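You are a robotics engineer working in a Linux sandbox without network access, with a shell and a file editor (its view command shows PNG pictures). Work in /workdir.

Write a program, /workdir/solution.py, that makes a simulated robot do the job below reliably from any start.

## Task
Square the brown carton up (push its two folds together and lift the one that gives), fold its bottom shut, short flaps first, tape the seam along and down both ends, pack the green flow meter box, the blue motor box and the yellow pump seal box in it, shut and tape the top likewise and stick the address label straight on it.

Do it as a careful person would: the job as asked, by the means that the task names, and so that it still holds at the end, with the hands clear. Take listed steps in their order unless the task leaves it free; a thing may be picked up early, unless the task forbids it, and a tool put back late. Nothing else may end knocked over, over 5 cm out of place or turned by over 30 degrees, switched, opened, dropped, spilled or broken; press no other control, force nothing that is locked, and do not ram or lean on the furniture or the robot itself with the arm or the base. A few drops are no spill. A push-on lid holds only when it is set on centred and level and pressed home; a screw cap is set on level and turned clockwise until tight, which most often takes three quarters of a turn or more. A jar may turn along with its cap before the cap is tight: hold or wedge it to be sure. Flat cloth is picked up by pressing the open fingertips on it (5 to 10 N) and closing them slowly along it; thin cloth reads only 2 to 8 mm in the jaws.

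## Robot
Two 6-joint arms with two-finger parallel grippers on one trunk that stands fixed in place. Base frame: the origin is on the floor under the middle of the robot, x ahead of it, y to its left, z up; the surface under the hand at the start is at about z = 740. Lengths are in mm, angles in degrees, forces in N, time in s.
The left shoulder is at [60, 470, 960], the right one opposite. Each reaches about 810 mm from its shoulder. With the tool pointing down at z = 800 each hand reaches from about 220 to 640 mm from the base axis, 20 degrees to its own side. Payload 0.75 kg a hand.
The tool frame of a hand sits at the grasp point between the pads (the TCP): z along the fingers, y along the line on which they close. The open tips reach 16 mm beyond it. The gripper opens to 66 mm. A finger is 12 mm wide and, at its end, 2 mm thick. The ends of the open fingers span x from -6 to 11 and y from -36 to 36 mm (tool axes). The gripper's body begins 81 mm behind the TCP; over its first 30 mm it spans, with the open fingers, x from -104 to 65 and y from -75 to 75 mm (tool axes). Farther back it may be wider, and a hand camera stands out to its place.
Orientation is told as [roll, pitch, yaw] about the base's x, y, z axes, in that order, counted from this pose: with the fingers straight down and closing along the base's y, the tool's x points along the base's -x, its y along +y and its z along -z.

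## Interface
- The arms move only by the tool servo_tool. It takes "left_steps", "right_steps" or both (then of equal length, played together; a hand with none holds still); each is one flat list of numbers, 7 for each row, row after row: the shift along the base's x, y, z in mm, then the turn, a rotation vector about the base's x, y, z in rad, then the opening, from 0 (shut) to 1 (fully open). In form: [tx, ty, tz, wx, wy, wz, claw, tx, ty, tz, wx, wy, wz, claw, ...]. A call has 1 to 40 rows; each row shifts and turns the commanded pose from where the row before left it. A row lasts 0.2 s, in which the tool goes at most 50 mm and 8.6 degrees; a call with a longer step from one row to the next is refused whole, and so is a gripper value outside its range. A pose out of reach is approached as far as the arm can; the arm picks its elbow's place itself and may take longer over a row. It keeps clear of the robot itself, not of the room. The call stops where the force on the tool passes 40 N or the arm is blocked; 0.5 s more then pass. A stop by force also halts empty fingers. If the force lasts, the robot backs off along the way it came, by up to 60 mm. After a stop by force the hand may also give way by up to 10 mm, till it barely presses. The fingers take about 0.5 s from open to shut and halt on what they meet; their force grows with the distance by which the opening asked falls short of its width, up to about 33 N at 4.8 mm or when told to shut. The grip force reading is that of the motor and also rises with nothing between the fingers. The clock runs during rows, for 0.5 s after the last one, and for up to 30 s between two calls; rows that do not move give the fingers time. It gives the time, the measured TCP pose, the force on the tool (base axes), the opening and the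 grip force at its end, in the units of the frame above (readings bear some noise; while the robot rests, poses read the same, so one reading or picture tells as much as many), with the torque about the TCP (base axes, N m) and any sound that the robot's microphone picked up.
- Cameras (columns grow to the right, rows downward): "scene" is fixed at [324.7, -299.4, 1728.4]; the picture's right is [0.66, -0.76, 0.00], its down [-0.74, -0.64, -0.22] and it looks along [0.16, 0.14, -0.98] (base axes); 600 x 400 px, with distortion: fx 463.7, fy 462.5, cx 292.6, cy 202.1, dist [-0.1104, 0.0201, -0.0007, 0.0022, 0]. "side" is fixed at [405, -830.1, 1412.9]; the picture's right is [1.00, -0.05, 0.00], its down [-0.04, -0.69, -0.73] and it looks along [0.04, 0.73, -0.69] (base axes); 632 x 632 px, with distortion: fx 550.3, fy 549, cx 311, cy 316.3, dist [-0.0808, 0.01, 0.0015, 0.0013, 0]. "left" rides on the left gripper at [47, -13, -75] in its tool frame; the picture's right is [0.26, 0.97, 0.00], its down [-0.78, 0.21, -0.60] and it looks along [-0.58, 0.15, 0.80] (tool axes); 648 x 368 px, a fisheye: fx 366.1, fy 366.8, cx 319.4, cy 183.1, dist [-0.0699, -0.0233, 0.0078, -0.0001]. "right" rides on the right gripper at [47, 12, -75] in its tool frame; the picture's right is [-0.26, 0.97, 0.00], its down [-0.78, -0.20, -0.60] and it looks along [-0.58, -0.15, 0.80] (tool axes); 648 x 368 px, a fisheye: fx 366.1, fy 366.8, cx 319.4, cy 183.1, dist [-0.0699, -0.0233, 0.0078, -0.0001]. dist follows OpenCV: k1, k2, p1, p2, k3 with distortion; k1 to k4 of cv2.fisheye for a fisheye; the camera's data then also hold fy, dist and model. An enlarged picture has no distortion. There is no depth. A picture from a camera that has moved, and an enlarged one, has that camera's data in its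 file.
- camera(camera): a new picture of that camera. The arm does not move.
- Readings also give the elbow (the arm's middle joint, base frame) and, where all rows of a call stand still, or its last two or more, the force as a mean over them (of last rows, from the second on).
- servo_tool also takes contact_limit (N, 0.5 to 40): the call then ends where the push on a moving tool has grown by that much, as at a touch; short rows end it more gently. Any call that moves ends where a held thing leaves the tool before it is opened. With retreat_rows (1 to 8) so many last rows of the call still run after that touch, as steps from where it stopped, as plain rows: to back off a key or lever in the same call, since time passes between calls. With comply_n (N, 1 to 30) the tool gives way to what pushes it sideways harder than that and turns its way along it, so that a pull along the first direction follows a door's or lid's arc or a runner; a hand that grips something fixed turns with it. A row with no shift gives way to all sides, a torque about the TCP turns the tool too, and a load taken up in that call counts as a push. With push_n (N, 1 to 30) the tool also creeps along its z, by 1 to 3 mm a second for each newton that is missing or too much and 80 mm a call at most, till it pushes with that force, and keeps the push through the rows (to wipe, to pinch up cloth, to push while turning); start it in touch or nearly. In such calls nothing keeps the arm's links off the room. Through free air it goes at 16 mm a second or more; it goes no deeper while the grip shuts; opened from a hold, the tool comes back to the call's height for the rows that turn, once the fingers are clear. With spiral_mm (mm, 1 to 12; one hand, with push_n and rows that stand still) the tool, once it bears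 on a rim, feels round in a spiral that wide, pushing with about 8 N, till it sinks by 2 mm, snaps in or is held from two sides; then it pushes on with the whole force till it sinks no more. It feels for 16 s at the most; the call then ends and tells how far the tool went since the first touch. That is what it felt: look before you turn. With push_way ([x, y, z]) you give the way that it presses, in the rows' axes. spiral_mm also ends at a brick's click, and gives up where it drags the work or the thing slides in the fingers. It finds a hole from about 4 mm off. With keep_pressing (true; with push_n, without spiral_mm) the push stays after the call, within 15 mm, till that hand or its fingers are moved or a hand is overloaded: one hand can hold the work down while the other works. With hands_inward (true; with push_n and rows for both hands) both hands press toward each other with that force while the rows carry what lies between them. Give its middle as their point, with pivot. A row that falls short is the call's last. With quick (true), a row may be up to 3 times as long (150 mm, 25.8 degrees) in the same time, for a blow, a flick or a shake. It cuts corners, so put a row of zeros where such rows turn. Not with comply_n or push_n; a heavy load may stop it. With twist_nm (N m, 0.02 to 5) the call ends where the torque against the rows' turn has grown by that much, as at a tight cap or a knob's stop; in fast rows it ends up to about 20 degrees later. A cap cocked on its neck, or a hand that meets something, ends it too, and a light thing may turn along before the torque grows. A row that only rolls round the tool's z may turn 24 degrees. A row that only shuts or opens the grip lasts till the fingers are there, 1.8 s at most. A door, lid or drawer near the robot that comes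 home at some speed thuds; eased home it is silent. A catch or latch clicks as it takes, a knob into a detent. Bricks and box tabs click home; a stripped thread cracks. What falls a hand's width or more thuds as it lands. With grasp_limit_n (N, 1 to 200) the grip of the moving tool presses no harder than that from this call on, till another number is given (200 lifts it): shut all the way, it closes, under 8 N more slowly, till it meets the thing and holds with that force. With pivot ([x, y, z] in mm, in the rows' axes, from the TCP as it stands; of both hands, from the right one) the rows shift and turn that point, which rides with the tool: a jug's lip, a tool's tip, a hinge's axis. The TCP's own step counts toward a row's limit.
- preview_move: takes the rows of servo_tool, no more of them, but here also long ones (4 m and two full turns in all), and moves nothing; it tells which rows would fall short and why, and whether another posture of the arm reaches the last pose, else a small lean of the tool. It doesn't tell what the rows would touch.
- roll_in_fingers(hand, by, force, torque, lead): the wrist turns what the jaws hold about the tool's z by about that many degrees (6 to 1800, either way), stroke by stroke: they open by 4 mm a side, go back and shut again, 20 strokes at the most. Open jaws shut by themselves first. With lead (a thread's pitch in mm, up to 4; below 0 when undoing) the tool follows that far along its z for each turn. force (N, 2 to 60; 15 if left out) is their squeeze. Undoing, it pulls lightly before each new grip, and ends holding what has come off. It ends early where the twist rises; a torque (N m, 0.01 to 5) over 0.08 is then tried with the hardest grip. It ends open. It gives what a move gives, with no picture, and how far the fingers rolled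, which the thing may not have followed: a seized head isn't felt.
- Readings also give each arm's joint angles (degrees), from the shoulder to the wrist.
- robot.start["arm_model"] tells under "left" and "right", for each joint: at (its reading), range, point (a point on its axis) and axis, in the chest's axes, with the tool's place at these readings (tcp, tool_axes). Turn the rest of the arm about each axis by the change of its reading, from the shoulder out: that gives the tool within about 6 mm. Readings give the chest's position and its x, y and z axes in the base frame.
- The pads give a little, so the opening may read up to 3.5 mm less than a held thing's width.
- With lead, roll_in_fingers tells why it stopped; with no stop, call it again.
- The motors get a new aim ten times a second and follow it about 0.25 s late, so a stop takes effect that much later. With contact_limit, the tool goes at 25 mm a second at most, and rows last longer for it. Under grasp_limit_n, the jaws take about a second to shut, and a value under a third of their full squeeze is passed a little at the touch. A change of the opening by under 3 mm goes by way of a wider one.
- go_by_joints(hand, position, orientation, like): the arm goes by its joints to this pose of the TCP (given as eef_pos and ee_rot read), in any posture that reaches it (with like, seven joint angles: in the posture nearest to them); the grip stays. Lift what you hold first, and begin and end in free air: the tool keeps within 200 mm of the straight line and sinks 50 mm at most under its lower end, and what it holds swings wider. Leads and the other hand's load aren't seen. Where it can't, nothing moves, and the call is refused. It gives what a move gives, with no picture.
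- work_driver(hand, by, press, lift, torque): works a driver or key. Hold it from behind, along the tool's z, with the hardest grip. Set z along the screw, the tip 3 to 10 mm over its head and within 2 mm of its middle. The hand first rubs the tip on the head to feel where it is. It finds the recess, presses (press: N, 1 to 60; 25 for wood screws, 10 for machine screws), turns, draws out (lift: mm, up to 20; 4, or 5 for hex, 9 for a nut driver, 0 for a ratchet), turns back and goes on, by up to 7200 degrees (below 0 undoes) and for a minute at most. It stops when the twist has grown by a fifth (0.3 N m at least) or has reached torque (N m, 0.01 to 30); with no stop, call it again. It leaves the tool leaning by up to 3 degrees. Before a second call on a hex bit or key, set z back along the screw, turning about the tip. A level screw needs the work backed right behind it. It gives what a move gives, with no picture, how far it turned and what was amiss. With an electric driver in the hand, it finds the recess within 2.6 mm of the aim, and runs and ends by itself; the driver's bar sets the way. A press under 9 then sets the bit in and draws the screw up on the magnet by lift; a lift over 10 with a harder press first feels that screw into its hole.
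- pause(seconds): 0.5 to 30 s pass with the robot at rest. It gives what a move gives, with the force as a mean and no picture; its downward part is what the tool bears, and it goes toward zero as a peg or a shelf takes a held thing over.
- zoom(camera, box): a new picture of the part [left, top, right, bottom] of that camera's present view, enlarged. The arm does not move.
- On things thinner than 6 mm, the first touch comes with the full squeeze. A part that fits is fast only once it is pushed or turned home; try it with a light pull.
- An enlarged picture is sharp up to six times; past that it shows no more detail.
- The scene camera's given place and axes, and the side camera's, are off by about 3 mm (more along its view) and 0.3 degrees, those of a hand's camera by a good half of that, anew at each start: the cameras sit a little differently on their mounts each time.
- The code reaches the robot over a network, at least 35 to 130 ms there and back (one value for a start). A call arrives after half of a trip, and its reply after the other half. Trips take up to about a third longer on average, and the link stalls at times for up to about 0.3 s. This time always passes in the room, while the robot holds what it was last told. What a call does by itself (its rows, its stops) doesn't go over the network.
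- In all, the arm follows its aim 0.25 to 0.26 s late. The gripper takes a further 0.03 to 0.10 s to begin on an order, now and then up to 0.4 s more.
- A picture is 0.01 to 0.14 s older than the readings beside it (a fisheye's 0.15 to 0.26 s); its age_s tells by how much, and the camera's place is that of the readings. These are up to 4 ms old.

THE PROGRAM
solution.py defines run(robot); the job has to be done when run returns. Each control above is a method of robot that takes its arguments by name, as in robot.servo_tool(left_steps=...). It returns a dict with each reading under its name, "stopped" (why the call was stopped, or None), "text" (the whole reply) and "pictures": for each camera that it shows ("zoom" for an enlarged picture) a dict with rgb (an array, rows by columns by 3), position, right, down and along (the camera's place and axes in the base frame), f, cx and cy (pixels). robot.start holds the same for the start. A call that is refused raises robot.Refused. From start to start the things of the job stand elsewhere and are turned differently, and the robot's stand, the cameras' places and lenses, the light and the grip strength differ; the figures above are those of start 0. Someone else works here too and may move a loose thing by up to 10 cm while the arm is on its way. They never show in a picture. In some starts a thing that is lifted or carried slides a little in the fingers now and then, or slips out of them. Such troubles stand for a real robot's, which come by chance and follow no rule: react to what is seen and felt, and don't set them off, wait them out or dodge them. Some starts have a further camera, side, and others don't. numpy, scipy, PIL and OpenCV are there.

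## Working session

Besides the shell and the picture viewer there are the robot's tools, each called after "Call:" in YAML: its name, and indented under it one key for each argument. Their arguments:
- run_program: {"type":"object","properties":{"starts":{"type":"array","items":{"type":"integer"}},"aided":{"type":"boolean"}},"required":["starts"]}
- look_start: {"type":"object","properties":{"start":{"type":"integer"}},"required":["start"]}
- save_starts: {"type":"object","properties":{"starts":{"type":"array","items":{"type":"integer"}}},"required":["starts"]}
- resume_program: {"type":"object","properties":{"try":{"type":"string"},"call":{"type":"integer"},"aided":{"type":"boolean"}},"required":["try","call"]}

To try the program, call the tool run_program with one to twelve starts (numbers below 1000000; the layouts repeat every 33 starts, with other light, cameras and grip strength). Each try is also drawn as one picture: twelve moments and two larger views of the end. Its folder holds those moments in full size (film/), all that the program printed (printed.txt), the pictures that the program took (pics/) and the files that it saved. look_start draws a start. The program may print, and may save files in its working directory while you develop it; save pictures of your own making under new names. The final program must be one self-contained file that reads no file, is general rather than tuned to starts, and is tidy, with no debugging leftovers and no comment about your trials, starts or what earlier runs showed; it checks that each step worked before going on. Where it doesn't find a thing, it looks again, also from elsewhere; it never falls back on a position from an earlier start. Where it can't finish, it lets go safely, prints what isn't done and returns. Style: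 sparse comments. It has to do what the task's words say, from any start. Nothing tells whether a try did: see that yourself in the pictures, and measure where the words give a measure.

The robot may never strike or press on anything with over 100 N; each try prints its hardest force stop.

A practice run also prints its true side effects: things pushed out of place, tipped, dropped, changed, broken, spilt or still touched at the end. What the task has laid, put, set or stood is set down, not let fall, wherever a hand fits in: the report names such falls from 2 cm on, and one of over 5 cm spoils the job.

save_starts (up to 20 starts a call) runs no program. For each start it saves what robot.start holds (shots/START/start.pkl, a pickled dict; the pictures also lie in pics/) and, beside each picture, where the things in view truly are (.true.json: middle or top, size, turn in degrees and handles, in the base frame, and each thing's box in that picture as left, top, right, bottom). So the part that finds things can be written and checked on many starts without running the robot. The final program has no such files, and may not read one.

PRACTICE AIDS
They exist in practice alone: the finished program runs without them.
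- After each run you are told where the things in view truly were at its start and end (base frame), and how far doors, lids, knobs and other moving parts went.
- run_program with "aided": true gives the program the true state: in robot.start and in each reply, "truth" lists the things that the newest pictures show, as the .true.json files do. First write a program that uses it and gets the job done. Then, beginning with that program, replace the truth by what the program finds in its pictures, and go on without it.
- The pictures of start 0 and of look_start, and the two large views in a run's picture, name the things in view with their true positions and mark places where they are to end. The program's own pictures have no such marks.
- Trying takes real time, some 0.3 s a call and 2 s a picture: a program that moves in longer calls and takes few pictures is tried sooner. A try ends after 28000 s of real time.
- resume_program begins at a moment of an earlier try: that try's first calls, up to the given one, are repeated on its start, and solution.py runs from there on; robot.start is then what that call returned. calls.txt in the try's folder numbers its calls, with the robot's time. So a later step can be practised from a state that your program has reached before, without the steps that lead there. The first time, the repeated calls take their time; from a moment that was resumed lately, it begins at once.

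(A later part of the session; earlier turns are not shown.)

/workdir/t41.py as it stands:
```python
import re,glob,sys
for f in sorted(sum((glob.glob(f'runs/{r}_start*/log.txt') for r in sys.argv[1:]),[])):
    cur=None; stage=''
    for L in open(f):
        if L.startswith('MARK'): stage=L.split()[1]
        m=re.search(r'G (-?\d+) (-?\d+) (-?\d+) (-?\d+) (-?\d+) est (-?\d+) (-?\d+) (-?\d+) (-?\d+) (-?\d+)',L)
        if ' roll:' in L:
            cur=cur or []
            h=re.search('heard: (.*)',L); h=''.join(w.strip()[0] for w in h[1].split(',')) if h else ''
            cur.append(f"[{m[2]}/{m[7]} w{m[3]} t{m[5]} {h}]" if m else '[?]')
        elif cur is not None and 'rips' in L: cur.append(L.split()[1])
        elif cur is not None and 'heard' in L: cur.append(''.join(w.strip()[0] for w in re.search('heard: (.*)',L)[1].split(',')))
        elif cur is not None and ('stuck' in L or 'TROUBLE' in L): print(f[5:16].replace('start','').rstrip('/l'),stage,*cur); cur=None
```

Call:
run_program:
  starts: [133,136,137,144,147,151,160,156,153,154,158,162]
  aided: true

```text
start 133: the program ran to its end; ended at 1011 s after 637 calls; force stops 0; side effects: none; picture: runs/087_start133/film.png
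truly, at the start (base frame, mm): brown carton middle [402.0, -171.0, 742.0], turned -79.0 degrees; green flow meter box middle [396.0, 104.0, 759.0], turned 21.0 degrees; brown carton inside top [358.0, -180.0, 823.0], turned -79.0 degrees; blue motor box middle [530.0, -28.0, 760.0], turned 134.0 degrees; yellow pump seal box middle [386.0, 12.0, 754.0], turned -7.0 degrees; address label middle [553.0, 104.0, 815.0], turned -104.0 degrees; brown carton left bottom flap middle [311.0, -163.0, 748.0], turned to 0.0 degrees (shut 90.0, open 0.0); brown carton left wall middle [397.0, -147.0, 748.0], turned to 2.0 degrees (shut 90.0, open 0.0); brown carton front bottom flap middle [312.0, -189.0, 742.0], turned to 0.0 degrees (shut 90.0, open 0.0); brown carton back bottom flap middle [343.0, -346.0, 751.0], turned to 0.0 degrees (shut 90.0, open 0.0); brown carton back wall middle [432.0, -328.0, 751.0], turned to 178.0 degrees (shut 90.0, open 0.0); brown carton left top flap middle [483.0, -130.0, 748.0], turned to 0.0 degrees (shut 90.0, open 0.0); brown carton front top flap middle [491.0, -154.0, 742.0], turned to 0.0 degrees (shut 90.0, open 0.0); brown carton right bottom flap middle [351.0, -370.0, 745.0], turned to -0.0 degrees (shut 90.0, open 0.0); brown carton right wall middle [437.0, -353.0, 745.0], turned to 2.0 degrees (shut 90.0, open 0.0); brown carton back top flap middle [522.0, -311.0, 751.0], turned to 0.0 degrees (shut 90.0, open 0.0)
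truly, at the end (base frame, mm): brown carton middle [428.0, -48.0, 792.0], turned -29.0 degrees; address label middle [407.0, -94.0, 845.0], turned -119.0 degrees; red tape gun middle [418.0, -590.0, 769.0], turned 11.0 degrees; torn diaphragm middle [370.0, 860.0, 748.0], turned -90.0 degrees
truly, parts that move: brown carton left bottom flap turns from 90 (shut) to 0 (open) degrees: 0 at the start, 0 to 141.2 on the way, 89.7 at the end; brown carton left wall turns from 90 (shut) to 0 (open) degrees: 2 at the start, 2 to 135 on the way, 88.9 at the end; brown carton front bottom flap turns from 90 (shut) to 0 (open) degrees: 0 at the start, 0 to 90.3 on the way, 90 at the end; brown carton back bottom flap turns from 90 (shut) to 0 (open) degrees: 0 at the start, -3.2 to 90.3 on the way, 90 at the end; brown carton back wall turns from 90 (shut) to 0 (open) degrees: 178 at the start, 45 to 178 on the way, 91.1 at the end; brown carton left top flap turns from 90 (shut) to 0 (open) degrees: 0 at the start, 0 to 128.9 on the way, 90 at the end; brown carton front top flap turns from 90 (shut) to 0 (open) degrees: 0 at the start, -62 to 90.3 on the way, 90.3 at the end; brown carton right bottom flap turns from 90 (shut) to 0 (open) degrees: -0 at the start, -0 to 140.4 on the way, 89.7 at the end

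start 136: the program ran to its end; ended at 971 s after 623 calls; force stops 0; side effects: none; picture: runs/087_start136/film.png
truly, at the start (base frame, mm): brown carton middle [456.0, -287.0, 742.0], turned -15.0 degrees; green flow meter box middle [508.0, 71.0, 759.0], turned 48.0 degrees; brown carton inside top [444.0, -330.0, 823.0], turned -15.0 degrees; blue motor box middle [325.0, -64.0, 760.0], turned -100.0 degrees; yellow pump seal box middle [478.0, -76.0, 754.0], turned 104.0 degrees; address label middle [617.0, -58.0, 815.0], turned -86.0 degrees; brown carton left bottom flap middle [409.0, -365.0, 748.0], turned to 0.0 degrees (shut 90.0, open 0.0); torn diaphragm middle [420.0, 810.0, 748.0], turned -90.0 degrees; brown carton left wall middle [431.0, -281.0, 748.0], turned to 2.0 degrees (shut 90.0, open 0.0); brown carton front bottom flap middle [433.0, -375.0, 742.0], turned to 0.0 degrees (shut 90.0, open 0.0); brown carton left top flap middle [454.0, -196.0, 748.0], turned to 0.0 degrees (shut 90.0, open 0.0); brown carton front top flap middle [479.0, -199.0, 742.0], turned to 0.0 degrees (shut 90.0, open 0.0); brown carton back bottom flap middle [587.0, -416.0, 751.0], turned to 0.0 degrees (shut 90.0, open 0.0); orange scrap tray middle [570.0, 880.0, 755.0], turned -90.0 degrees; new diaphragm middle [430.0, 930.0, 748.0], turned 90.0 degrees; brown carton back wall middle [610.0, -328.0, 751.0], turned to 178.0 degrees (shut 90.0, open 0.0)
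truly, at the end (base frame, mm): brown carton middle [423.0, -83.0, 792.0], turned -34.0 degrees; address label middle [395.0, -127.0, 845.0], turned -127.0 degrees; red tape gun middle [504.0, -637.0, 769.0], turned 6.0 degrees; torn diaphragm middle [420.0, 810.0, 748.0], turned -90.0 degrees
truly, parts that move: brown carton left bottom flap turns from 90 (shut) to 0 (open) degrees: 0 at the start, 0 to 140.4 on the way, 89.8 at the end; brown carton left wall turns from 90 (shut) to 0 (open) degrees: 2 at the start, 2 to 135 on the way, 90.5 at the end; brown carton front bottom flap turns from 90 (shut) to 0 (open) degrees: 0 at the start, -0.9 to 90.3 on the way, 90.1 at the end; brown carton left top flap turns from 90 (shut) to 0 (open) degrees: 0 at the start, 0 to 128.9 on the way, 90 at the end; brown carton front top flap turns from 90 (shut) to 0 (open) degrees: 0 at the start, -57.6 to 90.3 on the way, 90.2 at the end; brown carton back bottom flap turns from 90 (shut) to 0 (open) degrees: 0 at the start, -3.4 to 90.3 on the way, 90 at the end; brown carton back wall turns from 90 (shut) to 0 (open) degrees: 178 at the start, 45 to 178 on the way, 89.5 at the end; brown carton right bottom flap turns from 90 (shut) to 0 (open) degrees: -0 at the start, -0 to 139.8 on the way, 89.7 at the end

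start 137: the program ran to its end; ended at 901 s after 585 calls; force stops 0; side effects: none; picture: runs/087_start137/film.png
truly, at the start (base frame, mm): brown carton middle [380.0, -180.0, 742.0], turned -90.0 degrees; green flow meter box middle [337.0, 102.0, 759.0], turned -162.0 degrees; brown carton inside top [335.0, -180.0, 823.0], turned -90.0 degrees; blue motor box middle [365.0, 189.0, 760.0], turned -115.0 degrees; yellow pump seal box middle [535.0, -29.0, 754.0], turned -147.0 degrees; address label middle [468.0, 110.0, 815.0], turned -90.0 degrees; label feeder middle [501.0, 110.0, 777.0], turned -90.0 degrees; brown carton left wall middle [380.0, -155.0, 748.0], turned to 2.0 degrees (shut 90.0, open 0.0); brown carton left bottom flap middle [293.0, -155.0, 748.0], turned to 0.0 degrees (shut 90.0, open 0.0); brown carton front bottom flap middle [289.0, -180.0, 742.0], turned to 0.0 degrees (shut 90.0, open 0.0); brown carton back wall middle [380.0, -340.0, 751.0], turned to 178.0 degrees (shut 90.0, open 0.0); brown carton back bottom flap middle [289.0, -340.0, 751.0], turned to 0.0 degrees (shut 90.0, open 0.0); brown carton left top flap middle [467.0, -155.0, 748.0], turned to 0.0 degrees (shut 90.0, open 0.0); brown carton front top flap middle [471.0, -180.0, 742.0], turned to 0.0 degrees (shut 90.0, open 0.0); brown carton right wall middle [380.0, -365.0, 745.0], turned to 2.0 degrees (shut 90.0, open 0.0); brown carton right bottom flap middle [293.0, -365.0, 745.0], turned to -0.0 degrees (shut 90.0, open 0.0)
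truly, at the end (base frame, mm): brown carton middle [446.0, -57.0, 792.0], turned -33.0 degrees; address label middle [421.0, -105.0, 845.0], turned -122.0 degrees; red tape gun middle [414.0, -616.0, 769.0], turned 7.0 degrees; torn diaphragm middle [320.0, 860.0, 748.0], turned -90.0 degrees
truly, parts that move: brown carton left wall turns from 90 (shut) to 0 (open) degrees: 2 at the start, 2 to 135 on the way, 89.7 at the end; brown carton left bottom flap turns from 90 (shut) to 0 (open) degrees: 0 at the start, 0 to 140.4 on the way, 89.8 at the end; brown carton front bottom flap turns from 90 (shut) to 0 (open) degrees: 0 at the start, -0.3 to 90.3 on the way, 90 at the end; brown carton back wall turns from 90 (shut) to 0 (open) degrees: 178 at the start, 45 to 178 on the way, 90.3 at the end; brown carton back bottom flap turns from 90 (shut) to 0 (open) degrees: 0 at the start, -2.7 to 90.3 on the way, 90 at the end; brown carton left top flap turns from 90 (shut) to 0 (open) degrees: 0 at the start, 0 to 129 on the way, 90 at the end; brown carton front top flap turns from 90 (shut) to 0 (open) degrees: 0 at the start, -58.2 to 90.3 on the way, 90.3 at the end; brown carton right wall turns from 90 (shut) to 0 (open) degrees: 2 at the start, 2 to 135 on the way, 89.7 at the end

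start 144: the program ran to its end; ended at 972 s after 615 calls; force stops 0; side effects: none; picture: runs/087_start144/film.png
truly, at the start (base frame, mm): brown carton middle [420.0, -49.0, 742.0], turned -69.0 degrees; green flow meter box middle [399.0, 323.0, 759.0], turned -173.0 degrees; brown carton inside top [378.0, -65.0, 823.0], turned -69.0 degrees; blue motor box middle [318.0, 185.0, 760.0], turned 26.0 degrees; yellow pump seal box middle [613.0, 98.0, 754.0], turned -163.0 degrees; address label middle [594.0, 225.0, 815.0], turned -73.0 degrees; brown carton left bottom flap middle [329.0, -57.0, 748.0], turned to 0.0 degrees (shut 90.0, open 0.0); brown carton front bottom flap middle [335.0, -82.0, 742.0], turned to 0.0 degrees (shut 90.0, open 0.0); brown carton left wall middle [411.0, -26.0, 748.0], turned to 2.0 degrees (shut 90.0, open 0.0); brown carton back bottom flap middle [392.0, -231.0, 751.0], turned to 0.0 degrees (shut 90.0, open 0.0); brown carton back wall middle [477.0, -199.0, 751.0], turned to 178.0 degrees (shut 90.0, open 0.0); brown carton right bottom flap middle [405.0, -253.0, 745.0], turned to -0.0 degrees (shut 90.0, open 0.0); brown carton left top flap middle [493.0, 5.0, 748.0], turned to 0.0 degrees (shut 90.0, open 0.0); brown carton front top flap middle [505.0, -17.0, 742.0], turned to 0.0 degrees (shut 90.0, open 0.0); brown carton right wall middle [486.0, -222.0, 745.0], turned to 2.0 degrees (shut 90.0, open 0.0); label feeder middle [625.0, 235.0, 777.0], turned -73.0 degrees
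truly, at the end (base frame, mm): brown carton middle [429.0, -59.0, 792.0], turned -29.0 degrees; address label middle [406.0, -108.0, 845.0], turned -119.0 degrees; red tape gun middle [471.0, -443.0, 769.0], turned 20.0 degrees
truly, parts that move: brown carton left bottom flap turns from 90 (shut) to 0 (open) degrees: 0 at the start, 0 to 141.2 on the way, 89.7 at the end; brown carton front bottom flap turns from 90 (shut) to 0 (open) degrees: 0 at the start, -1.5 to 90.3 on the way, 90 at the end; brown carton left wall turns from 90 (shut) to 0 (open) degrees: 2 at the start, 2 to 135 on the way, 89.2 at the end; brown carton back bottom flap turns from 90 (shut) to 0 (open) degrees: 0 at the start, -3.2 to 90.3 on the way, 90 at the end; brown carton back wall turns from 90 (shut) to 0 (open) degrees: 178 at the start, 45 to 178 on the way, 90.8 at the end; brown carton right bottom flap turns from 90 (shut) to 0 (open) degrees: -0 at the start, -0 to 141.1 on the way, 89.8 at the end; brown carton left top flap turns from 90 (shut) to 0 (open) degrees: 0 at the start, 0 to 128.9 on the way, 90 at the end; brown carton front top flap turns from 90 (shut) to 0 (open) degrees: 0 at the start, -59.2 to 90.3 on the way, 90.3 at the end

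start 147: the program ran to its end; ended at 948 s after 577 calls; force stops 0; side effects: none; picture: runs/087_start147/film.png
truly, at the start (base frame, mm): brown carton middle [363.0, -131.0, 742.0], turned -57.0 degrees; green flow meter box middle [354.0, 85.0, 759.0], turned 124.0 degrees; brown carton inside top [326.0, -155.0, 823.0], turned -57.0 degrees; blue motor box middle [422.0, 251.0, 760.0], turned 169.0 degrees; yellow pump seal box middle [480.0, 46.0, 754.0], turned -27.0 degrees; address label middle [615.0, 117.0, 815.0], turned -115.0 degrees; brown carton left wall middle [349.0, -110.0, 748.0], turned to 2.0 degrees (shut 90.0, open 0.0); brown carton left bottom flap middle [276.0, -158.0, 748.0], turned to 0.0 degrees (shut 90.0, open 0.0); brown carton front bottom flap middle [287.0, -181.0, 742.0], turned to 0.0 degrees (shut 90.0, open 0.0); brown carton back wall middle [451.0, -264.0, 751.0], turned to 178.0 degrees (shut 90.0, open 0.0); brown carton left top flap middle [422.0, -62.0, 748.0], turned to 0.0 degrees (shut 90.0, open 0.0); brown carton front top flap middle [439.0, -81.0, 742.0], turned to 0.0 degrees (shut 90.0, open 0.0); brown carton back bottom flap middle [375.0, -315.0, 751.0], turned to 0.0 degrees (shut 90.0, open 0.0); brown carton right wall middle [465.0, -286.0, 745.0], turned to 2.0 degrees (shut 90.0, open 0.0); brown carton back top flap middle [527.0, -214.0, 751.0], turned to 0.0 degrees (shut 90.0, open 0.0); brown carton right bottom flap middle [392.0, -333.0, 745.0], turned to -0.0 degrees (shut 90.0, open 0.0)
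truly, at the end (base frame, mm): brown carton middle [417.0, -51.0, 792.0], turned -29.0 degrees; address label middle [396.0, -99.0, 845.0], turned -119.0 degrees; red tape gun middle [461.0, -529.0, 769.0], turned 17.0 degrees; torn diaphragm middle [370.0, 910.0, 748.0], turned -90.0 degrees
truly, parts that move: brown carton left wall turns from 90 (shut) to 0 (open) degrees: 2 at the start, 2 to 135 on the way, 89.6 at the end; brown carton left bottom flap turns from 90 (shut) to 0 (open) degrees: 0 at the start, 0 to 141.3 on the way, 89.7 at the end; brown carton front bottom flap turns from 90 (shut) to 0 (open) degrees: 0 at the start, -0.4 to 90.3 on the way, 90 at the end; brown carton back wall turns from 90 (shut) to 0 (open) degrees: 178 at the start, 45 to 178 on the way, 90.4 at the end; brown carton left top flap turns from 90 (shut) to 0 (open) degrees: 0 at the start, 0 to 129 on the way, 90 at the end; brown carton front top flap turns from 90 (shut) to 0 (open) degrees: 0 at the start, -61.1 to 90.3 on the way, 90.3 at the end; brown carton back bottom flap turns from 90 (shut) to 0 (open) degrees: 0 at the start, -3 to 90.3 on the way, 90 at the end; brown carton right wall turns from 90 (shut) to 0 (open) degrees: 2 at the start, 2 to 135 on the way, 89.6 at the end

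start 151: the program ran to its end; ended at 984 s after 609 calls; force stops 3, the hardest at 40 N; side effects: pk carton left is still touched; picture: runs/087_start151/film.png
truly, at the start (base frame, mm): brown carton middle [383.0, -273.0, 742.0], turned -79.0 degrees; green flow meter box middle [441.0, 19.0, 759.0], turned 75.0 degrees; brown carton inside top [339.0, -281.0, 823.0], turned -79.0 degrees; blue motor box middle [298.0, -30.0, 760.0], turned -116.0 degrees; yellow pump seal box middle [539.0, -86.0, 754.0], turned 55.0 degrees; address label middle [538.0, 47.0, 815.0], turned -88.0 degrees; brown carton left wall middle [378.0, -248.0, 748.0], turned to 2.0 degrees (shut 90.0, open 0.0); brown carton left bottom flap middle [293.0, -265.0, 748.0], turned to 0.0 degrees (shut 90.0, open 0.0); brown carton front bottom flap middle [294.0, -290.0, 742.0], turned to 0.0 degrees (shut 90.0, open 0.0); brown carton left top flap middle [464.0, -232.0, 748.0], turned to 0.0 degrees (shut 90.0, open 0.0); brown carton back wall middle [414.0, -430.0, 751.0], turned to 178.0 degrees (shut 90.0, open 0.0); brown carton front top flap middle [473.0, -256.0, 742.0], turned to 0.0 degrees (shut 90.0, open 0.0); brown carton back bottom flap middle [324.0, -447.0, 751.0], turned to 0.0 degrees (shut 90.0, open 0.0); torn diaphragm middle [370.0, 810.0, 748.0], turned -90.0 degrees; brown carton right wall middle [418.0, -455.0, 745.0], turned to 2.0 degrees (shut 90.0, open 0.0); brown carton back top flap middle [503.0, -413.0, 751.0], turned to 0.0 degrees (shut 90.0, open 0.0)
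truly, at the end (base frame, mm): brown carton middle [351.0, -12.0, 792.0], turned -31.0 degrees; green flow meter box middle [371.0, -70.0, 766.0], turned -32.0 degrees; brown carton inside top [309.0, -82.0, 748.0], turned -31.0 degrees; blue motor box middle [298.0, -25.0, 767.0], turned -45.0 degrees; yellow pump seal box middle [319.0, -143.0, 761.0], turned -33.0 degrees; address label middle [539.0, 47.0, 815.0], turned -88.0 degrees; red tape gun middle [469.0, -635.0, 769.0], turned 3.0 degrees; torn diaphragm middle [370.0, 810.0, 748.0], turned -90.0 degrees
truly, parts that move: brown carton left wall turns from 90 (shut) to 0 (open) degrees: 2 at the start, 2 to 135 on the way, 90.7 at the end; brown carton left bottom flap turns from 90 (shut) to 0 (open) degrees: 0 at the start, 0 to 141.1 on the way, 89.7 at the end; brown carton front bottom flap turns from 90 (shut) to 0 (open) degrees: 0 at the start, -0.5 to 90.3 on the way, 90 at the end; brown carton left top flap turns from 90 (shut) to 0 (open) degrees: 0 at the start, 0 to 93.2 on the way, 54.3 at the end; brown carton back wall turns from 90 (shut) to 0 (open) degrees: 178 at the start, 45 to 178 on the way, 89.3 at the end; brown carton front top flap turns from 90 (shut) to 0 (open) degrees: 0 at the start, -57.1 to 15.1 on the way, 1.2 at the end; brown carton back bottom flap turns from 90 (shut) to 0 (open) degrees: 0 at the start, -3.2 to 90.3 on the way, 90 at the end; brown carton right wall turns from 90 (shut) to 0 (open) degrees: 2 at the start, 2 to 135 on the way, 90.7 at the end
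811s the arm stopped in row 2 (left hand): the force on the tool passed its limit at 40 N (the  ['fold_shorts:1666', 'move:382']
861s the arm stopped in row 2 (left hand): the force on the tool passed its limit at 40 N (the  ['fold_shorts:1666', 'move:382']
911s the arm stopped in row 2 (left hand): the force on the tool passed its limit at 40 N (the  ['fold_shorts:1666', 'move:382']
981s the right hand cannot reach [ 233. -218.  863.] ['settle:1646', 'approach:1632']
981s the right hand cannot reach [ 233. -218.  863.] ['settle:1646', 'approach:1632']
GAVE UP shut2

start 160: the program ran to its end; ended at 930 s after 596 calls; force stops 0; side effects: none; picture: runs/087_start160/film.png
truly, at the start (base frame, mm): brown carton middle [424.0, -253.0, 742.0], turned -86.0 degrees; green flow meter box middle [329.0, 229.0, 759.0], turned -111.0 degrees; brown carton inside top [380.0, -256.0, 823.0], turned -86.0 degrees; blue motor box middle [481.0, 251.0, 760.0], turned 46.0 degrees; yellow pump seal box middle [381.0, -26.0, 754.0], turned 68.0 degrees; address label middle [590.0, 71.0, 815.0], turned -70.0 degrees; brown carton left wall middle [422.0, -228.0, 748.0], turned to 2.0 degrees (shut 90.0, open 0.0); brown carton left bottom flap middle [335.0, -234.0, 748.0], turned to 0.0 degrees (shut 90.0, open 0.0); brown carton front bottom flap middle [333.0, -259.0, 742.0], turned to 0.0 degrees (shut 90.0, open 0.0); brown carton left top flap middle [510.0, -222.0, 748.0], turned to 0.0 degrees (shut 90.0, open 0.0); brown carton front top flap middle [515.0, -247.0, 742.0], turned to 0.0 degrees (shut 90.0, open 0.0); brown carton back wall middle [435.0, -413.0, 751.0], turned to 178.0 degrees (shut 90.0, open 0.0); brown carton back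 bottom flap middle [344.0, -419.0, 751.0], turned to 0.0 degrees (shut 90.0, open 0.0); brown carton back top flap middle [527.0, -406.0, 751.0], turned to 0.0 degrees (shut 90.0, open 0.0); label feeder middle [621.0, 82.0, 777.0], turned -70.0 degrees
truly, at the end (base frame, mm): brown carton middle [437.0, -61.0, 792.0], turned -34.0 degrees; address label middle [413.0, -100.0, 845.0], turned -122.0 degrees; red tape gun middle [529.0, -602.0, 769.0], turned 1.0 degrees
truly, parts that move: brown carton left wall turns from 90 (shut) to 0 (open) degrees: 2 at the start, 2 to 135 on the way, 89.9 at the end; brown carton left bottom flap turns from 90 (shut) to 0 (open) degrees: 0 at the start, 0 to 140.3 on the way, 89.7 at the end; brown carton front bottom flap turns from 90 (shut) to 0 (open) degrees: 0 at the start, -1.3 to 90.3 on the way, 90 at the end; brown carton left top flap turns from 90 (shut) to 0 (open) degrees: 0 at the start, 0 to 128.8 on the way, 90 at the end; brown carton front top flap turns from 90 (shut) to 0 (open) degrees: 0 at the start, -58.9 to 90.3 on the way, 90.2 at the end; brown carton back wall turns from 90 (shut) to 0 (open) degrees: 178 at the start, 45 to 178 on the way, 90.1 at the end; brown carton back bottom flap turns from 90 (shut) to 0 (open) degrees: 0 at the start, -3.2 to 90.3 on the way, 90 at the end; brown carton back top flap turns from 90 (shut) to 0 (open) degrees: 0 at the start, -54 to 90.3 on the way, 90.1 at the end

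start 156: the program ran to its end; ended at 947 s after 593 calls; force stops 0; side effects: none; picture: runs/087_start156/film.png
truly, at the start (base frame, mm): brown carton middle [380.0, -180.0, 742.0], turned -90.0 degrees; green flow meter box middle [257.0, 166.0, 759.0], turned -153.0 degrees; brown carton inside top [335.0, -180.0, 823.0], turned -90.0 degrees; blue motor box middle [294.0, 71.0, 760.0], turned -159.0 degrees; yellow pump seal box middle [395.0, -20.0, 754.0], turned -178.0 degrees; address label middle [468.0, 110.0, 815.0], turned -90.0 degrees; brown carton left wall middle [380.0, -155.0, 748.0], turned to 2.0 degrees (shut 90.0, open 0.0); label feeder middle [501.0, 110.0, 777.0], turned -90.0 degrees; brown carton left bottom flap middle [293.0, -155.0, 748.0], turned to 0.0 degrees (shut 90.0, open 0.0); brown carton front bottom flap middle [289.0, -180.0, 742.0], turned to 0.0 degrees (shut 90.0, open 0.0); brown carton back wall middle [380.0, -340.0, 751.0], turned to 178.0 degrees (shut 90.0, open 0.0); brown carton back bottom flap middle [289.0, -340.0, 751.0], turned to 0.0 degrees (shut 90.0, open 0.0); brown carton left top flap middle [467.0, -155.0, 748.0], turned to 0.0 degrees (shut 90.0, open 0.0); brown carton front top flap middle [471.0, -180.0, 742.0], turned to 0.0 degrees (shut 90.0, open 0.0); brown carton right wall middle [380.0, -365.0, 745.0], turned to 2.0 degrees (shut 90.0, open 0.0); brown carton back top flap middle [471.0, -340.0, 751.0], turned to 0.0 degrees (shut 90.0, open 0.0)
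truly, at the end (base frame, mm): brown carton middle [449.0, -66.0, 792.0], turned -32.0 degrees; address label middle [426.0, -108.0, 845.0], turned -122.0 degrees; red tape gun middle [404.0, -616.0, 769.0], turned 7.0 degrees; torn diaphragm middle [320.0, 860.0, 748.0], turned -90.0 degrees
truly, parts that move: brown carton left wall turns from 90 (shut) to 0 (open) degrees: 2 at the start, 2 to 135 on the way, 90 at the end; brown carton left bottom flap turns from 90 (shut) to 0 (open) degrees: 0 at the start, 0 to 140.4 on the way, 89.7 at the end; brown carton front bottom flap turns from 90 (shut) to 0 (open) degrees: 0 at the start, -0.7 to 90.3 on the way, 90 at the end; brown carton back wall turns from 90 (shut) to 0 (open) degrees: 178 at the start, 45 to 178 on the way, 90 at the end; brown carton back bottom flap turns from 90 (shut) to 0 (open) degrees: 0 at the start, -2.8 to 90.3 on the way, 90 at the end; brown carton left top flap turns from 90 (shut) to 0 (open) degrees: 0 at the start, 0 to 128.9 on the way, 90 at the end; brown carton front top flap turns from 90 (shut) to 0 (open) degrees: 0 at the start, -60.9 to 90.3 on the way, 90.3 at the end; brown carton right wall turns from 90 (shut) to 0 (open) degrees: 2 at the start, 2 to 135 on the way, 90 at the end
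/workdir/main.py:1991: RuntimeWarning: All-NaN slice encountered
  red, light = (view.of(image, strip) - np.nanmedian(view.of(image, card))

start 153: the program ran to its end; ended at 987 s after 650 calls; force stops 0; side effects: none; picture: runs/087_start153/film.png
truly, at the start (base frame, mm): brown carton middle [430.0, -252.0, 742.0], turned -91.0 degrees; green flow meter box middle [434.0, 37.0, 759.0], turned 101.0 degrees; brown carton inside top [385.0, -252.0, 823.0], turned -91.0 degrees; blue motor box middle [407.0, -85.0, 760.0], turned -107.0 degrees; yellow pump seal box middle [347.0, 156.0, 754.0], turned 25.0 degrees; address label middle [518.0, 60.0, 815.0], turned -90.0 degrees; brown carton left bottom flap middle [343.0, -226.0, 748.0], turned to 0.0 degrees (shut 90.0, open 0.0); brown carton front bottom flap middle [338.0, -251.0, 742.0], turned to 0.0 degrees (shut 90.0, open 0.0); brown carton left wall middle [430.0, -227.0, 748.0], turned to 2.0 degrees (shut 90.0, open 0.0); brown carton left top flap middle [518.0, -228.0, 748.0], turned to 0.0 degrees (shut 90.0, open 0.0); label feeder middle [551.0, 60.0, 777.0], turned -90.0 degrees; brown carton back bottom flap middle [337.0, -411.0, 751.0], turned to 0.0 degrees (shut 90.0, open 0.0); brown carton front top flap middle [521.0, -253.0, 742.0], turned to 0.0 degrees (shut 90.0, open 0.0); brown carton back wall middle [428.0, -412.0, 751.0], turned to 178.0 degrees (shut 90.0, open 0.0); brown carton right bottom flap middle [340.0, -436.0, 745.0], turned to -0.0 degrees (shut 90.0, open 0.0); brown carton right wall middle [428.0, -438.0, 745.0], turned to 2.0 degrees (shut 90.0, open 0.0)
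truly, at the end (base frame, mm): brown carton middle [439.0, -59.0, 792.0], turned -31.0 degrees; address label middle [412.0, -104.0, 845.0], turned -124.0 degrees; red tape gun middle [458.0, -667.0, 769.0], turned 8.0 degrees; torn diaphragm middle [370.0, 810.0, 748.0], turned -90.0 degrees
truly, parts that move: brown carton left bottom flap turns from 90 (shut) to 0 (open) degrees: 0 at the start, 0 to 141.2 on the way, 89.7 at the end; brown carton front bottom flap turns from 90 (shut) to 0 (open) degrees: 0 at the start, 0 to 90.3 on the way, 90 at the end; brown carton left wall turns from 90 (shut) to 0 (open) degrees: 2 at the start, 2 to 135 on the way, 90.6 at the end; brown carton left top flap turns from 90 (shut) to 0 (open) degrees: 0 at the start, 0 to 120.3 on the way, 90 at the end; brown carton back bottom flap turns from 90 (shut) to 0 (open) degrees: 0 at the start, -2.3 to 90.3 on the way, 90 at the end; brown carton front top flap turns from 90 (shut) to 0 (open) degrees: 0 at the start, -59 to 90.3 on the way, 90.3 at the end; brown carton back wall turns from 90 (shut) to 0 (open) degrees: 178 at the start, 45 to 178 on the way, 89.4 at the end; brown carton right bottom flap turns from 90 (shut) to 0 (open) degrees: -0 at the start, -0 to 140.6 on the way, 89.7 at the end

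start 154: the program ran to its end; ended at 1124 s after 682 calls; force stops 0; side effects: none; picture: runs/087_start154/film.png
truly, at the start (base frame, mm): brown carton middle [418.0, -206.0, 742.0], turned -100.0 degrees; green flow meter box middle [411.0, 22.0, 759.0], turned 73.0 degrees; brown carton inside top [374.0, -199.0, 823.0], turned -100.0 degrees; blue motor box middle [305.0, -1.0, 760.0], turned -160.0 degrees; yellow pump seal box middle [542.0, -51.0, 754.0], turned 175.0 degrees; address label middle [543.0, 89.0, 815.0], turned -76.0 degrees; brown carton back wall middle [391.0, -364.0, 751.0], turned to 178.0 degrees (shut 90.0, open 0.0); brown carton back top flap middle [481.0, -379.0, 751.0], turned to 0.0 degrees (shut 90.0, open 0.0); brown carton back bottom flap middle [301.0, -349.0, 751.0], turned to 0.0 degrees (shut 90.0, open 0.0); brown carton front top flap middle [508.0, -222.0, 742.0], turned to 0.0 degrees (shut 90.0, open 0.0); brown carton left wall middle [422.0, -182.0, 748.0], turned to 2.0 degrees (shut 90.0, open 0.0); brown carton left top flap middle [508.0, -196.0, 748.0], turned to 0.0 degrees (shut 90.0, open 0.0); brown carton front bottom flap middle [328.0, -191.0, 742.0], turned to 0.0 degrees (shut 90.0, open 0.0); brown carton left bottom flap middle [336.0, -167.0, 748.0], turned to 0.0 degrees (shut 90.0, open 0.0); label feeder middle [575.0, 97.0, 777.0], turned -76.0 degrees; red tape gun middle [455.0, -660.0, 769.0], turned 7.0 degrees
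truly, at the end (base frame, mm): brown carton middle [440.0, -49.0, 792.0], turned -32.0 degrees; address label middle [415.0, -91.0, 845.0], turned -124.0 degrees; red tape gun middle [478.0, -665.0, 769.0], turned 3.0 degrees
truly, parts that move: brown carton back wall turns from 90 (shut) to 0 (open) degrees: 178 at the start, 45 to 178 on the way, 90.2 at the end; brown carton back top flap turns from 90 (shut) to 0 (open) degrees: 0 at the start, -54.8 to 90.3 on the way, 90.2 at the end; brown carton back bottom flap turns from 90 (shut) to 0 (open) degrees: 0 at the start, -2.5 to 90.3 on the way, 90 at the end; brown carton front top flap turns from 90 (shut) to 0 (open) degrees: 0 at the start, -58.3 to 90.3 on the way, 90.3 at the end; brown carton left wall turns from 90 (shut) to 0 (open) degrees: 2 at the start, 2 to 135 on the way, 89.8 at the end; brown carton left top flap turns from 90 (shut) to 0 (open) degrees: 0 at the start, 0 to 129 on the way, 90 at the end; brown carton front bottom flap turns from 90 (shut) to 0 (open) degrees: 0 at the start, -1.1 to 90.3 on the way, 90 at the end; brown carton left bottom flap turns from 90 (shut) to 0 (open) degrees: 0 at the start, 0 to 141.3 on the way, 89.7 at the end

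start 158: the program ran to its end; ended at 979 s after 631 calls; force stops 0; side effects: none; picture: runs/087_start158/film.png
truly, at the start (base frame, mm): brown carton middle [430.0, -230.0, 742.0], turned -90.0 degrees; green flow meter box middle [353.0, 140.0, 759.0], turned -15.0 degrees; brown carton inside top [385.0, -230.0, 823.0], turned -90.0 degrees; blue motor box middle [436.0, 23.0, 760.0], turned 88.0 degrees; yellow pump seal box middle [551.0, -66.0, 754.0], turned 142.0 degrees; address label middle [518.0, 60.0, 815.0], turned -90.0 degrees; brown carton back wall middle [430.0, -390.0, 751.0], turned to 178.0 degrees (shut 90.0, open 0.0); label feeder middle [551.0, 60.0, 777.0], turned -90.0 degrees; brown carton back bottom flap middle [339.0, -390.0, 751.0], turned to 0.0 degrees (shut 90.0, open 0.0); brown carton back top flap middle [521.0, -390.0, 751.0], turned to 0.0 degrees (shut 90.0, open 0.0); brown carton front bottom flap middle [339.0, -230.0, 742.0], turned to 0.0 degrees (shut 90.0, open 0.0); brown carton left wall middle [430.0, -205.0, 748.0], turned to 2.0 degrees (shut 90.0, open 0.0); brown carton left bottom flap middle [343.0, -205.0, 748.0], turned to 0.0 degrees (shut 90.0, open 0.0); brown carton front top flap middle [521.0, -230.0, 742.0], turned to 0.0 degrees (shut 90.0, open 0.0); brown carton left top flap middle [517.0, -205.0, 748.0], turned to 0.0 degrees (shut 90.0, open 0.0); red tape gun middle [449.0, -666.0, 769.0], turned 10.0 degrees
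truly, at the end (base frame, mm): brown carton middle [425.0, -51.0, 792.0], turned -31.0 degrees; address label middle [401.0, -93.0, 845.0], turned -121.0 degrees; red tape gun middle [459.0, -668.0, 769.0], turned 8.0 degrees
truly, parts that move: brown carton back wall turns from 90 (shut) to 0 (open) degrees: 178 at the start, 45 to 178 on the way, 89.7 at the end; brown carton back bottom flap turns from 90 (shut) to 0 (open) degrees: 0 at the start, -2.7 to 90.3 on the way, 90 at the end; brown carton back top flap turns from 90 (shut) to 0 (open) degrees: 0 at the start, -54.6 to 90.3 on the way, 90.1 at the end; brown carton front bottom flap turns from 90 (shut) to 0 (open) degrees: 0 at the start, -1.5 to 90.3 on the way, 90 at the end; brown carton left wall turns from 90 (shut) to 0 (open) degrees: 2 at the start, 2 to 135 on the way, 90.3 at the end; brown carton left bottom flap turns from 90 (shut) to 0 (open) degrees: 0 at the start, 0 to 140.6 on the way, 89.7 at the end; brown carton front top flap turns from 90 (shut) to 0 (open) degrees: 0 at the start, -62.1 to 90.3 on the way, 90.2 at the end; brown carton left top flap turns from 90 (shut) to 0 (open) degrees: 0 at the start, 0 to 129 on the way, 90 at the end

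start 162: the program ran to its end; ended at 1019 s after 641 calls; force stops 0; side effects: none; picture: runs/087_start162/film.png
truly, at the start (base frame, mm): brown carton middle [355.0, -148.0, 742.0], turned -71.0 degrees; green flow meter box middle [335.0, 170.0, 759.0], turned -22.0 degrees; brown carton inside top [313.0, -163.0, 823.0], turned -71.0 degrees; blue motor box middle [521.0, -41.0, 760.0], turned 164.0 degrees; yellow pump seal box middle [401.0, 66.0, 754.0], turned 147.0 degrees; address label middle [582.0, 107.0, 815.0], turned -50.0 degrees; brown carton back wall middle [408.0, -299.0, 751.0], turned to 178.0 degrees (shut 90.0, open 0.0); brown carton back bottom flap middle [322.0, -329.0, 751.0], turned to 0.0 degrees (shut 90.0, open 0.0); brown carton back top flap middle [494.0, -269.0, 751.0], turned to 0.0 degrees (shut 90.0, open 0.0); brown carton left wall middle [347.0, -124.0, 748.0], turned to 2.0 degrees (shut 90.0, open 0.0); brown carton front bottom flap middle [269.0, -178.0, 742.0], turned to 0.0 degrees (shut 90.0, open 0.0); brown carton left bottom flap middle [264.0, -153.0, 748.0], turned to 0.0 degrees (shut 90.0, open 0.0); brown carton front top flap middle [441.0, -118.0, 742.0], turned to 0.0 degrees (shut 90.0, open 0.0); brown carton left top flap middle [429.0, -95.0, 748.0], turned to 0.0 degrees (shut 90.0, open 0.0); label feeder middle [607.0, 128.0, 777.0], turned -50.0 degrees; carton leaflet middle [762.0, -282.0, 873.0], turned -103.0 degrees
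truly, at the end (base frame, mm): brown carton middle [433.0, -63.0, 792.0], turned -29.0 degrees; address label middle [415.0, -105.0, 845.0], turned -119.0 degrees; red tape gun middle [493.0, -651.0, 769.0], turned 6.0 degrees
truly, parts that move: brown carton back wall turns from 90 (shut) to 0 (open) degrees: 178 at the start, 45 to 178 on the way, 90.4 at the end; brown carton back bottom flap turns from 90 (shut) to 0 (open) degrees: 0 at the start, -2.5 to 90.3 on the way, 90 at the end; brown carton back top flap turns from 90 (shut) to 0 (open) degrees: 0 at the start, -54.8 to 90.3 on the way, 90.1 at the end; brown carton left wall turns from 90 (shut) to 0 (open) degrees: 2 at the start, 2 to 135 on the way, 89.6 at the end; brown carton front bottom flap turns from 90 (shut) to 0 (open) degrees: 0 at the start, 0 to 90.3 on the way, 90 at the end; brown carton left bottom flap turns from 90 (shut) to 0 (open) degrees: 0 at the start, 0 to 141 on the way, 89.7 at the end; brown carton front top flap turns from 90 (shut) to 0 (open) degrees: 0 at the start, -60 to 90.3 on the way, 90.3 at the end; brown carton left top flap turns from 90 (shut) to 0 (open) degrees: 0 at the start, 0 to 129 on the way, 90 at the end
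859s a thing slipped out of the fingers ['return_gun:2027', 'put_gun:1918']
```

```bash
cd /workdir; grep -n "MARK" runs/087_start151/log.txt | tail -3; sed -n '/MARK pack/,$p' runs/087_start151/log.txt | cut -c1-260 | head -42; ./py t41.py runs/087_* 2>&1 | cut -c1-170 | head -40
```

```text
237:MARK tape1 341 t 549
266:MARK flip 376 t 601
343:MARK pack 483 t 780
MARK pack 483 t 780
  fit finder 0.75 1980 369 -123 -32 1 -27 1 -27 1 0.4s | C 411 -58 792 y-33 bt=-28
#486 786s approach:1632 L 451 20 906 e -1 -2 -0 r0 w0 f12 | R 283 -263 908 e -2 -3 -6 r1 w0 f4 | c 366 -126 792 y-33 t90 bb=90 bt=-28 fb=90 ft=-26 lw=91 
  fit approach 0.76 1751 369 -123 -32 1 -28 1 -27 -2 0.4s | c 366 -126 792 y-33 t90 bb=90 bt=-28 fb=90 ft=-26 lw=91
#489 788s unsplay:1760 L 438 -0 899 e 2 4 0 r0 w0 f14 | R 295 -243 901 e -0 1 2 r0 w0 f7 | c 366 -126 792 y-33 t90 bb=90 bt=-28 fb=90 ft=-26 lw=91 
#490 789s unsplay:1760 L 438 -0 899 e 0 1 -0 r0 w0 f13 | c 366 -126 792 y-33 t90 bb=90 bt=-28 fb=90 ft=-26 lw=91 
#491 790s unsplay:1762 L 430 -14 907 e -4 -2 -3 r0 w0 f7 F -1 -1 0 | R 304 -229 909 e 1 -1 -0 r0 w0 f8 F 1 1 0 | c 366 -126 792 y-33 t90 bb=90 bt=-27 fb=90 ft=-20 lb=90 lw=91 
#492 791s unsplay:1762 L 421 -28 915 e -5 -3 -0 r0 w0 f6 F -2 -3 0 | R 313 -215 917 e 2 -0 -1 r1 w0 f9 F 2 3 0 | c 364 -128 792 y-32 t90 bb=90 bt=-10 fb=90 ft=-6 lb=90 lw=91 
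#493 792s unsplay:1762 L 409 -47 918 e -7 -5 0 r1 w0 f14 F -2 -3 -1 | R 324 -197 920 e 2 -1 -3 r0 w0 f9 F 2 3 -1 | c 364 -128 792 y-32 t90 bb=90 bt=9 fb=90 ft=15 lb=90 lw=91 
#494 793s unsplay:1763 L 439 1 953 e -1 -1 -3 r0 w0 f6 | R 294 -244 955 e 3 -1 1 r1 w0 f6 | c 364 -128 792 y-32 t90 bb=90 bt=-4 fb=90 ft=3 lw=91 
#495 798s settle:1640 L 318 590 1044 e -2 -1 4 r0 w0 f8 | R 318 -590 1044 e -2 1 -2 r1 w0 f6 | C 408 -59 792 y-32 bt=-4 
  fit finder 0.73 1862 367 -124 -31 1 4 0 -3 2 0.3s | C 408 -59 792 y-32 bt=-4
#498 804s approach:1632 L 242 -57 979 e -4 -0 -2 r1 w0 f13 | R 486 -187 981 e -2 -1 1 r1 w0 f10 | c 364 -128 792 y-32 t90 bb=90 bt=-4 ft=3 lb=90 lw=91 rb=90 
  fit approach 0.78 1383 368 -124 -31 1 8 1 -3 1 0.2s | c 364 -128 792 y-32 t90 bb=90 bt=-4 ft=3 lb=90 lw=91 rb=90
#501 806s fold_shorts:1663 L 248 -61 919 e 1 1 1 r1 w0 f4 | R 480 -183 921 e 0 -4 -1 r0 w0 f5 | c 364 -128 792 y-32 t90 bb=90 bt=-4 ft=3 lb=90 lw=91 rb=90 
#502 807s fold_shorts:1663 R 480 -183 921 e 0 1 -0 r0 w0 f11 | c 364 -128 792 y-32 t90 bb=90 bt=-4 ft=3 lb=90 lw=91 rb=90 
#503 808s fold_shorts:1666 L 263 -70 919 e 2 -1 0 r0 w0 f17 F 1 -1 0 | R 465 -174 921 e 3 -1 -0 r0 w0 f14 F -1 1 0 | c 362 -128 792 y-32 t90 bb=90 bt=-4 ft=3 lb=90 lt=2 lw=91 rb=90 rt=2 
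#504 809s fold_shorts:1666 L 277 -79 917 e -14 -2 3 r1 w0 f29 F 3 -2 -1 | R 452 -165 919 e 15 -16 2 r2 w0 f22 F -3 2 -1 | c 360 -136 792 y-31 t90 bb=90 bt=-4 ft=3 lb=90 lt=2 lw=91 rb=90 rt=2 
#505 810s fold_shorts:1666 L 294 -89 908 e -38 -11 4 r3 w0 f36 F 3 -2 -3 | R 436 -156 910 e 34 -28 10 r4 w0 f27 F -3 2 -3 | c 358 -145 792 y-26 t90 bb=90 bt=-4 ft=3 lb=90 lt=2 lw=91 rb=90 rt=2 
#506 811s fold_shorts:1666 L 309 -98 889 e -57 -20 23 r5 w0 f9 F 2 -1 -4 | R 421 -147 891 e 53 -38 30 r8 w0 f3 F -2 1 -4 | c 360 -155 792 y-21 t90 bb=90 bt=-4 ft=3 lb=90 lt=2 lw=91 rb=90 rt=2 STOP stopped in row 2 (left hand): the force on the tool passed its 
TROUBLE Trouble('the arm stopped in row 2 (left hand): the force on the tool passed its limit at 40 N (the readings are from after the stop)') shut:1715 fold_shorts:1666 move:382 play:48
#509 814s recover:2224 L 247 -105 1033 e 2 -1 11 r1 w0 f11 | c 360 -155 792 y-21 t90 bb=90 bt=-4 fb=90 ft=3 lw=91 rb=90 rt=2 
#510 817s recover:2224 R 469 -193 1044 e 2 1 15 r2 w0 f4 | c 360 -155 792 y-21 t90 bb=90 bt=-4 ft=3 lb=90 lw=91 rb=90 
#511 822s recover:2228 L 318 590 1044 e -2 -2 6 r0 w0 f8 | c 360 -155 792 y-21 t90 bb=90 bt=-4 fb=90 ft=3 lw=91 rb=90 
#512 826s recover:2228 R 318 -590 1044 e -2 3 -5 r0 w0 f8 | c 360 -155 792 y-21 t90 bt=-4 
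  fit finder 0.84 2319 364 -152 -20 1 8 2 -3 1 0.1s | c 360 -155 792 y-21 t90 bt=-4
#515 832s approach:1632 L 412 -1 867 e 0 1 1 r0 w0 f10 | R 311 -303 863 e -1 -3 0 r1 w66 f4 | c 360 -155 792 y-21 t90 bb=90 bt=-4 fb=90 ft=3 lb=90 lw=91 
  fit approach 0.78 1211 364 -151 -20 1 6 2 -4 1 0.3s | c 360 -155 792 y-21 t90 bb=90 bt=-4 fb=90 ft=3 lb=90 lw=91
#518 834s settle:1647 L 396 -44 827 e -0 1 1 r0 w0 f10 | R 327 -260 823 e 2 1 -0 r1 w66 f7 | c 360 -155 792 y-21 t90 bb=90 bt=-4 fb=90 ft=3 lb=90 lw=91 rb=90 
#519 836s settle:1648 L 392 -57 827 e 1 -2 4 r1 w0 f16 F -4 -10 0 | R 332 -246 823 e 2 -0 -0 r1 w66 f19 F 4 10 0 | c 360 -157 793 y-21 t89 bb=90 bt=-4 fb=90 ft=3 lb=90 lw=91 rb=90 
#520 838s settle:1650 L 429 -32 831 e -1 -1 0 r1 w0 f21 F -5 -10 0 | R 337 -208 827 e 0 -0 3 r1 w66 f12 F 5 10 0 | c 378 -126 796 y-30 t87 bb=90 bt=-4 fb=90 ft=3 lb=90 lw=91 rb=90 
#521 840s settle:1651 L 429 -32 827 e 3 2 0 r1 w0 f10 | R 337 -208 823 e -2 -1 2 r0 w66 f11 | c 378 -126 792 y-30 t90 bb=90 bt=-4 fb=90 ft=3 lb=90 lw=91 rb=90 
#522 841s settle:1652 L 451 7 857 e 4 1 -4 r1 w0 f15 | R 315 -247 853 e -0 -0 0 r1 w66 f10 | c 378 -126 792 y-30 t90 bb=90 bt=-4 fb=90 ft=3 lw=91 rb=90 
#523 847s settle:1640 L 318 590 1044 e -1 -2 2 r1 w0 f7 | R 318 -590 1044 e -3 0 2 r0 w66 f5 | C 420 -55 792 y-30 bt=-4 
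  fit finder 0.78 1982 382 -122 -30 1 9 2 -3 2 0.3s | C 420 -55 792 y-30 bt=-4
#526 854s approach:1632 L 255 -58 979 e -2 2 2 r0 w0 f12 | R 502 -181 981 e 4 1 0 r0 w0 f12 | c 378 -126 792 y-30 t90 bb=90 bt=-4 ft=3 lb=90 lw=91 rb=90 
  fit approach 0.81 1552 382 -122 -30 1 9 2 -3 2 0.2s | c 378 -126 792 y-30 t90 bb=90 bt=-4 ft=3 lb=90 lw=91 rb=90
#529 855s fold_shorts:1663 L 261 -62 919 e 2 0 -0 r0 w0 f5 | R 496 -178 921 e -1 -3 -0 r0 w0 f3 | c 378 -126 792 y-30 t90 bb=90 bt=-4 ft=3 lb=90 lw=91 rb=90 
#530 856s fold_shorts:1663 R 496 -178 921 e -0 0 0 r0 w0 f12 | c 378 -126 792 y-30 t90 bb=90 bt=-4 ft=3 lb=90 lw=91 rb=90 
#531 857s fold_shorts:1666 L 276 -71 919 e -0 0 2 r0 w0 f18 F 1 -1 0 | R 481 -169 921 e -1 -3 -2 r1 w0 f16 F -1 1 0 | c 374 -124 792 y-31 t90 bb=90 bt=-4 ft=3 lb=90 lt=2 lw=91 rb=90 rt=2 
#532 858s fold_shorts:1666 L 291 -79 917 e -16 -4 4 r2 w0 f29 F 3 -2 -1 | R 467 -161 919 e 13 -20 0 r2 w0 f22 F -3 2 -1 | c 374 -135 792 y-30 t90 bb=90 bt=-4 ft=3 lb=90 lt=2 lw=91 rb=90 rt=2 
#533 859s fold_shorts:1666 L 308 -88 908 e -41 -13 5 r3 w0 f37 F 3 -2 -3 | R 451 -152 910 e 31 -31 9 r4 w0 f27 F -3 2 -3 | c 370 -144 792 y-25 t90 bb=90 bt=-4 ft=3 lb=90 lt=2 lw=91 rb=90 rt=2 
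```

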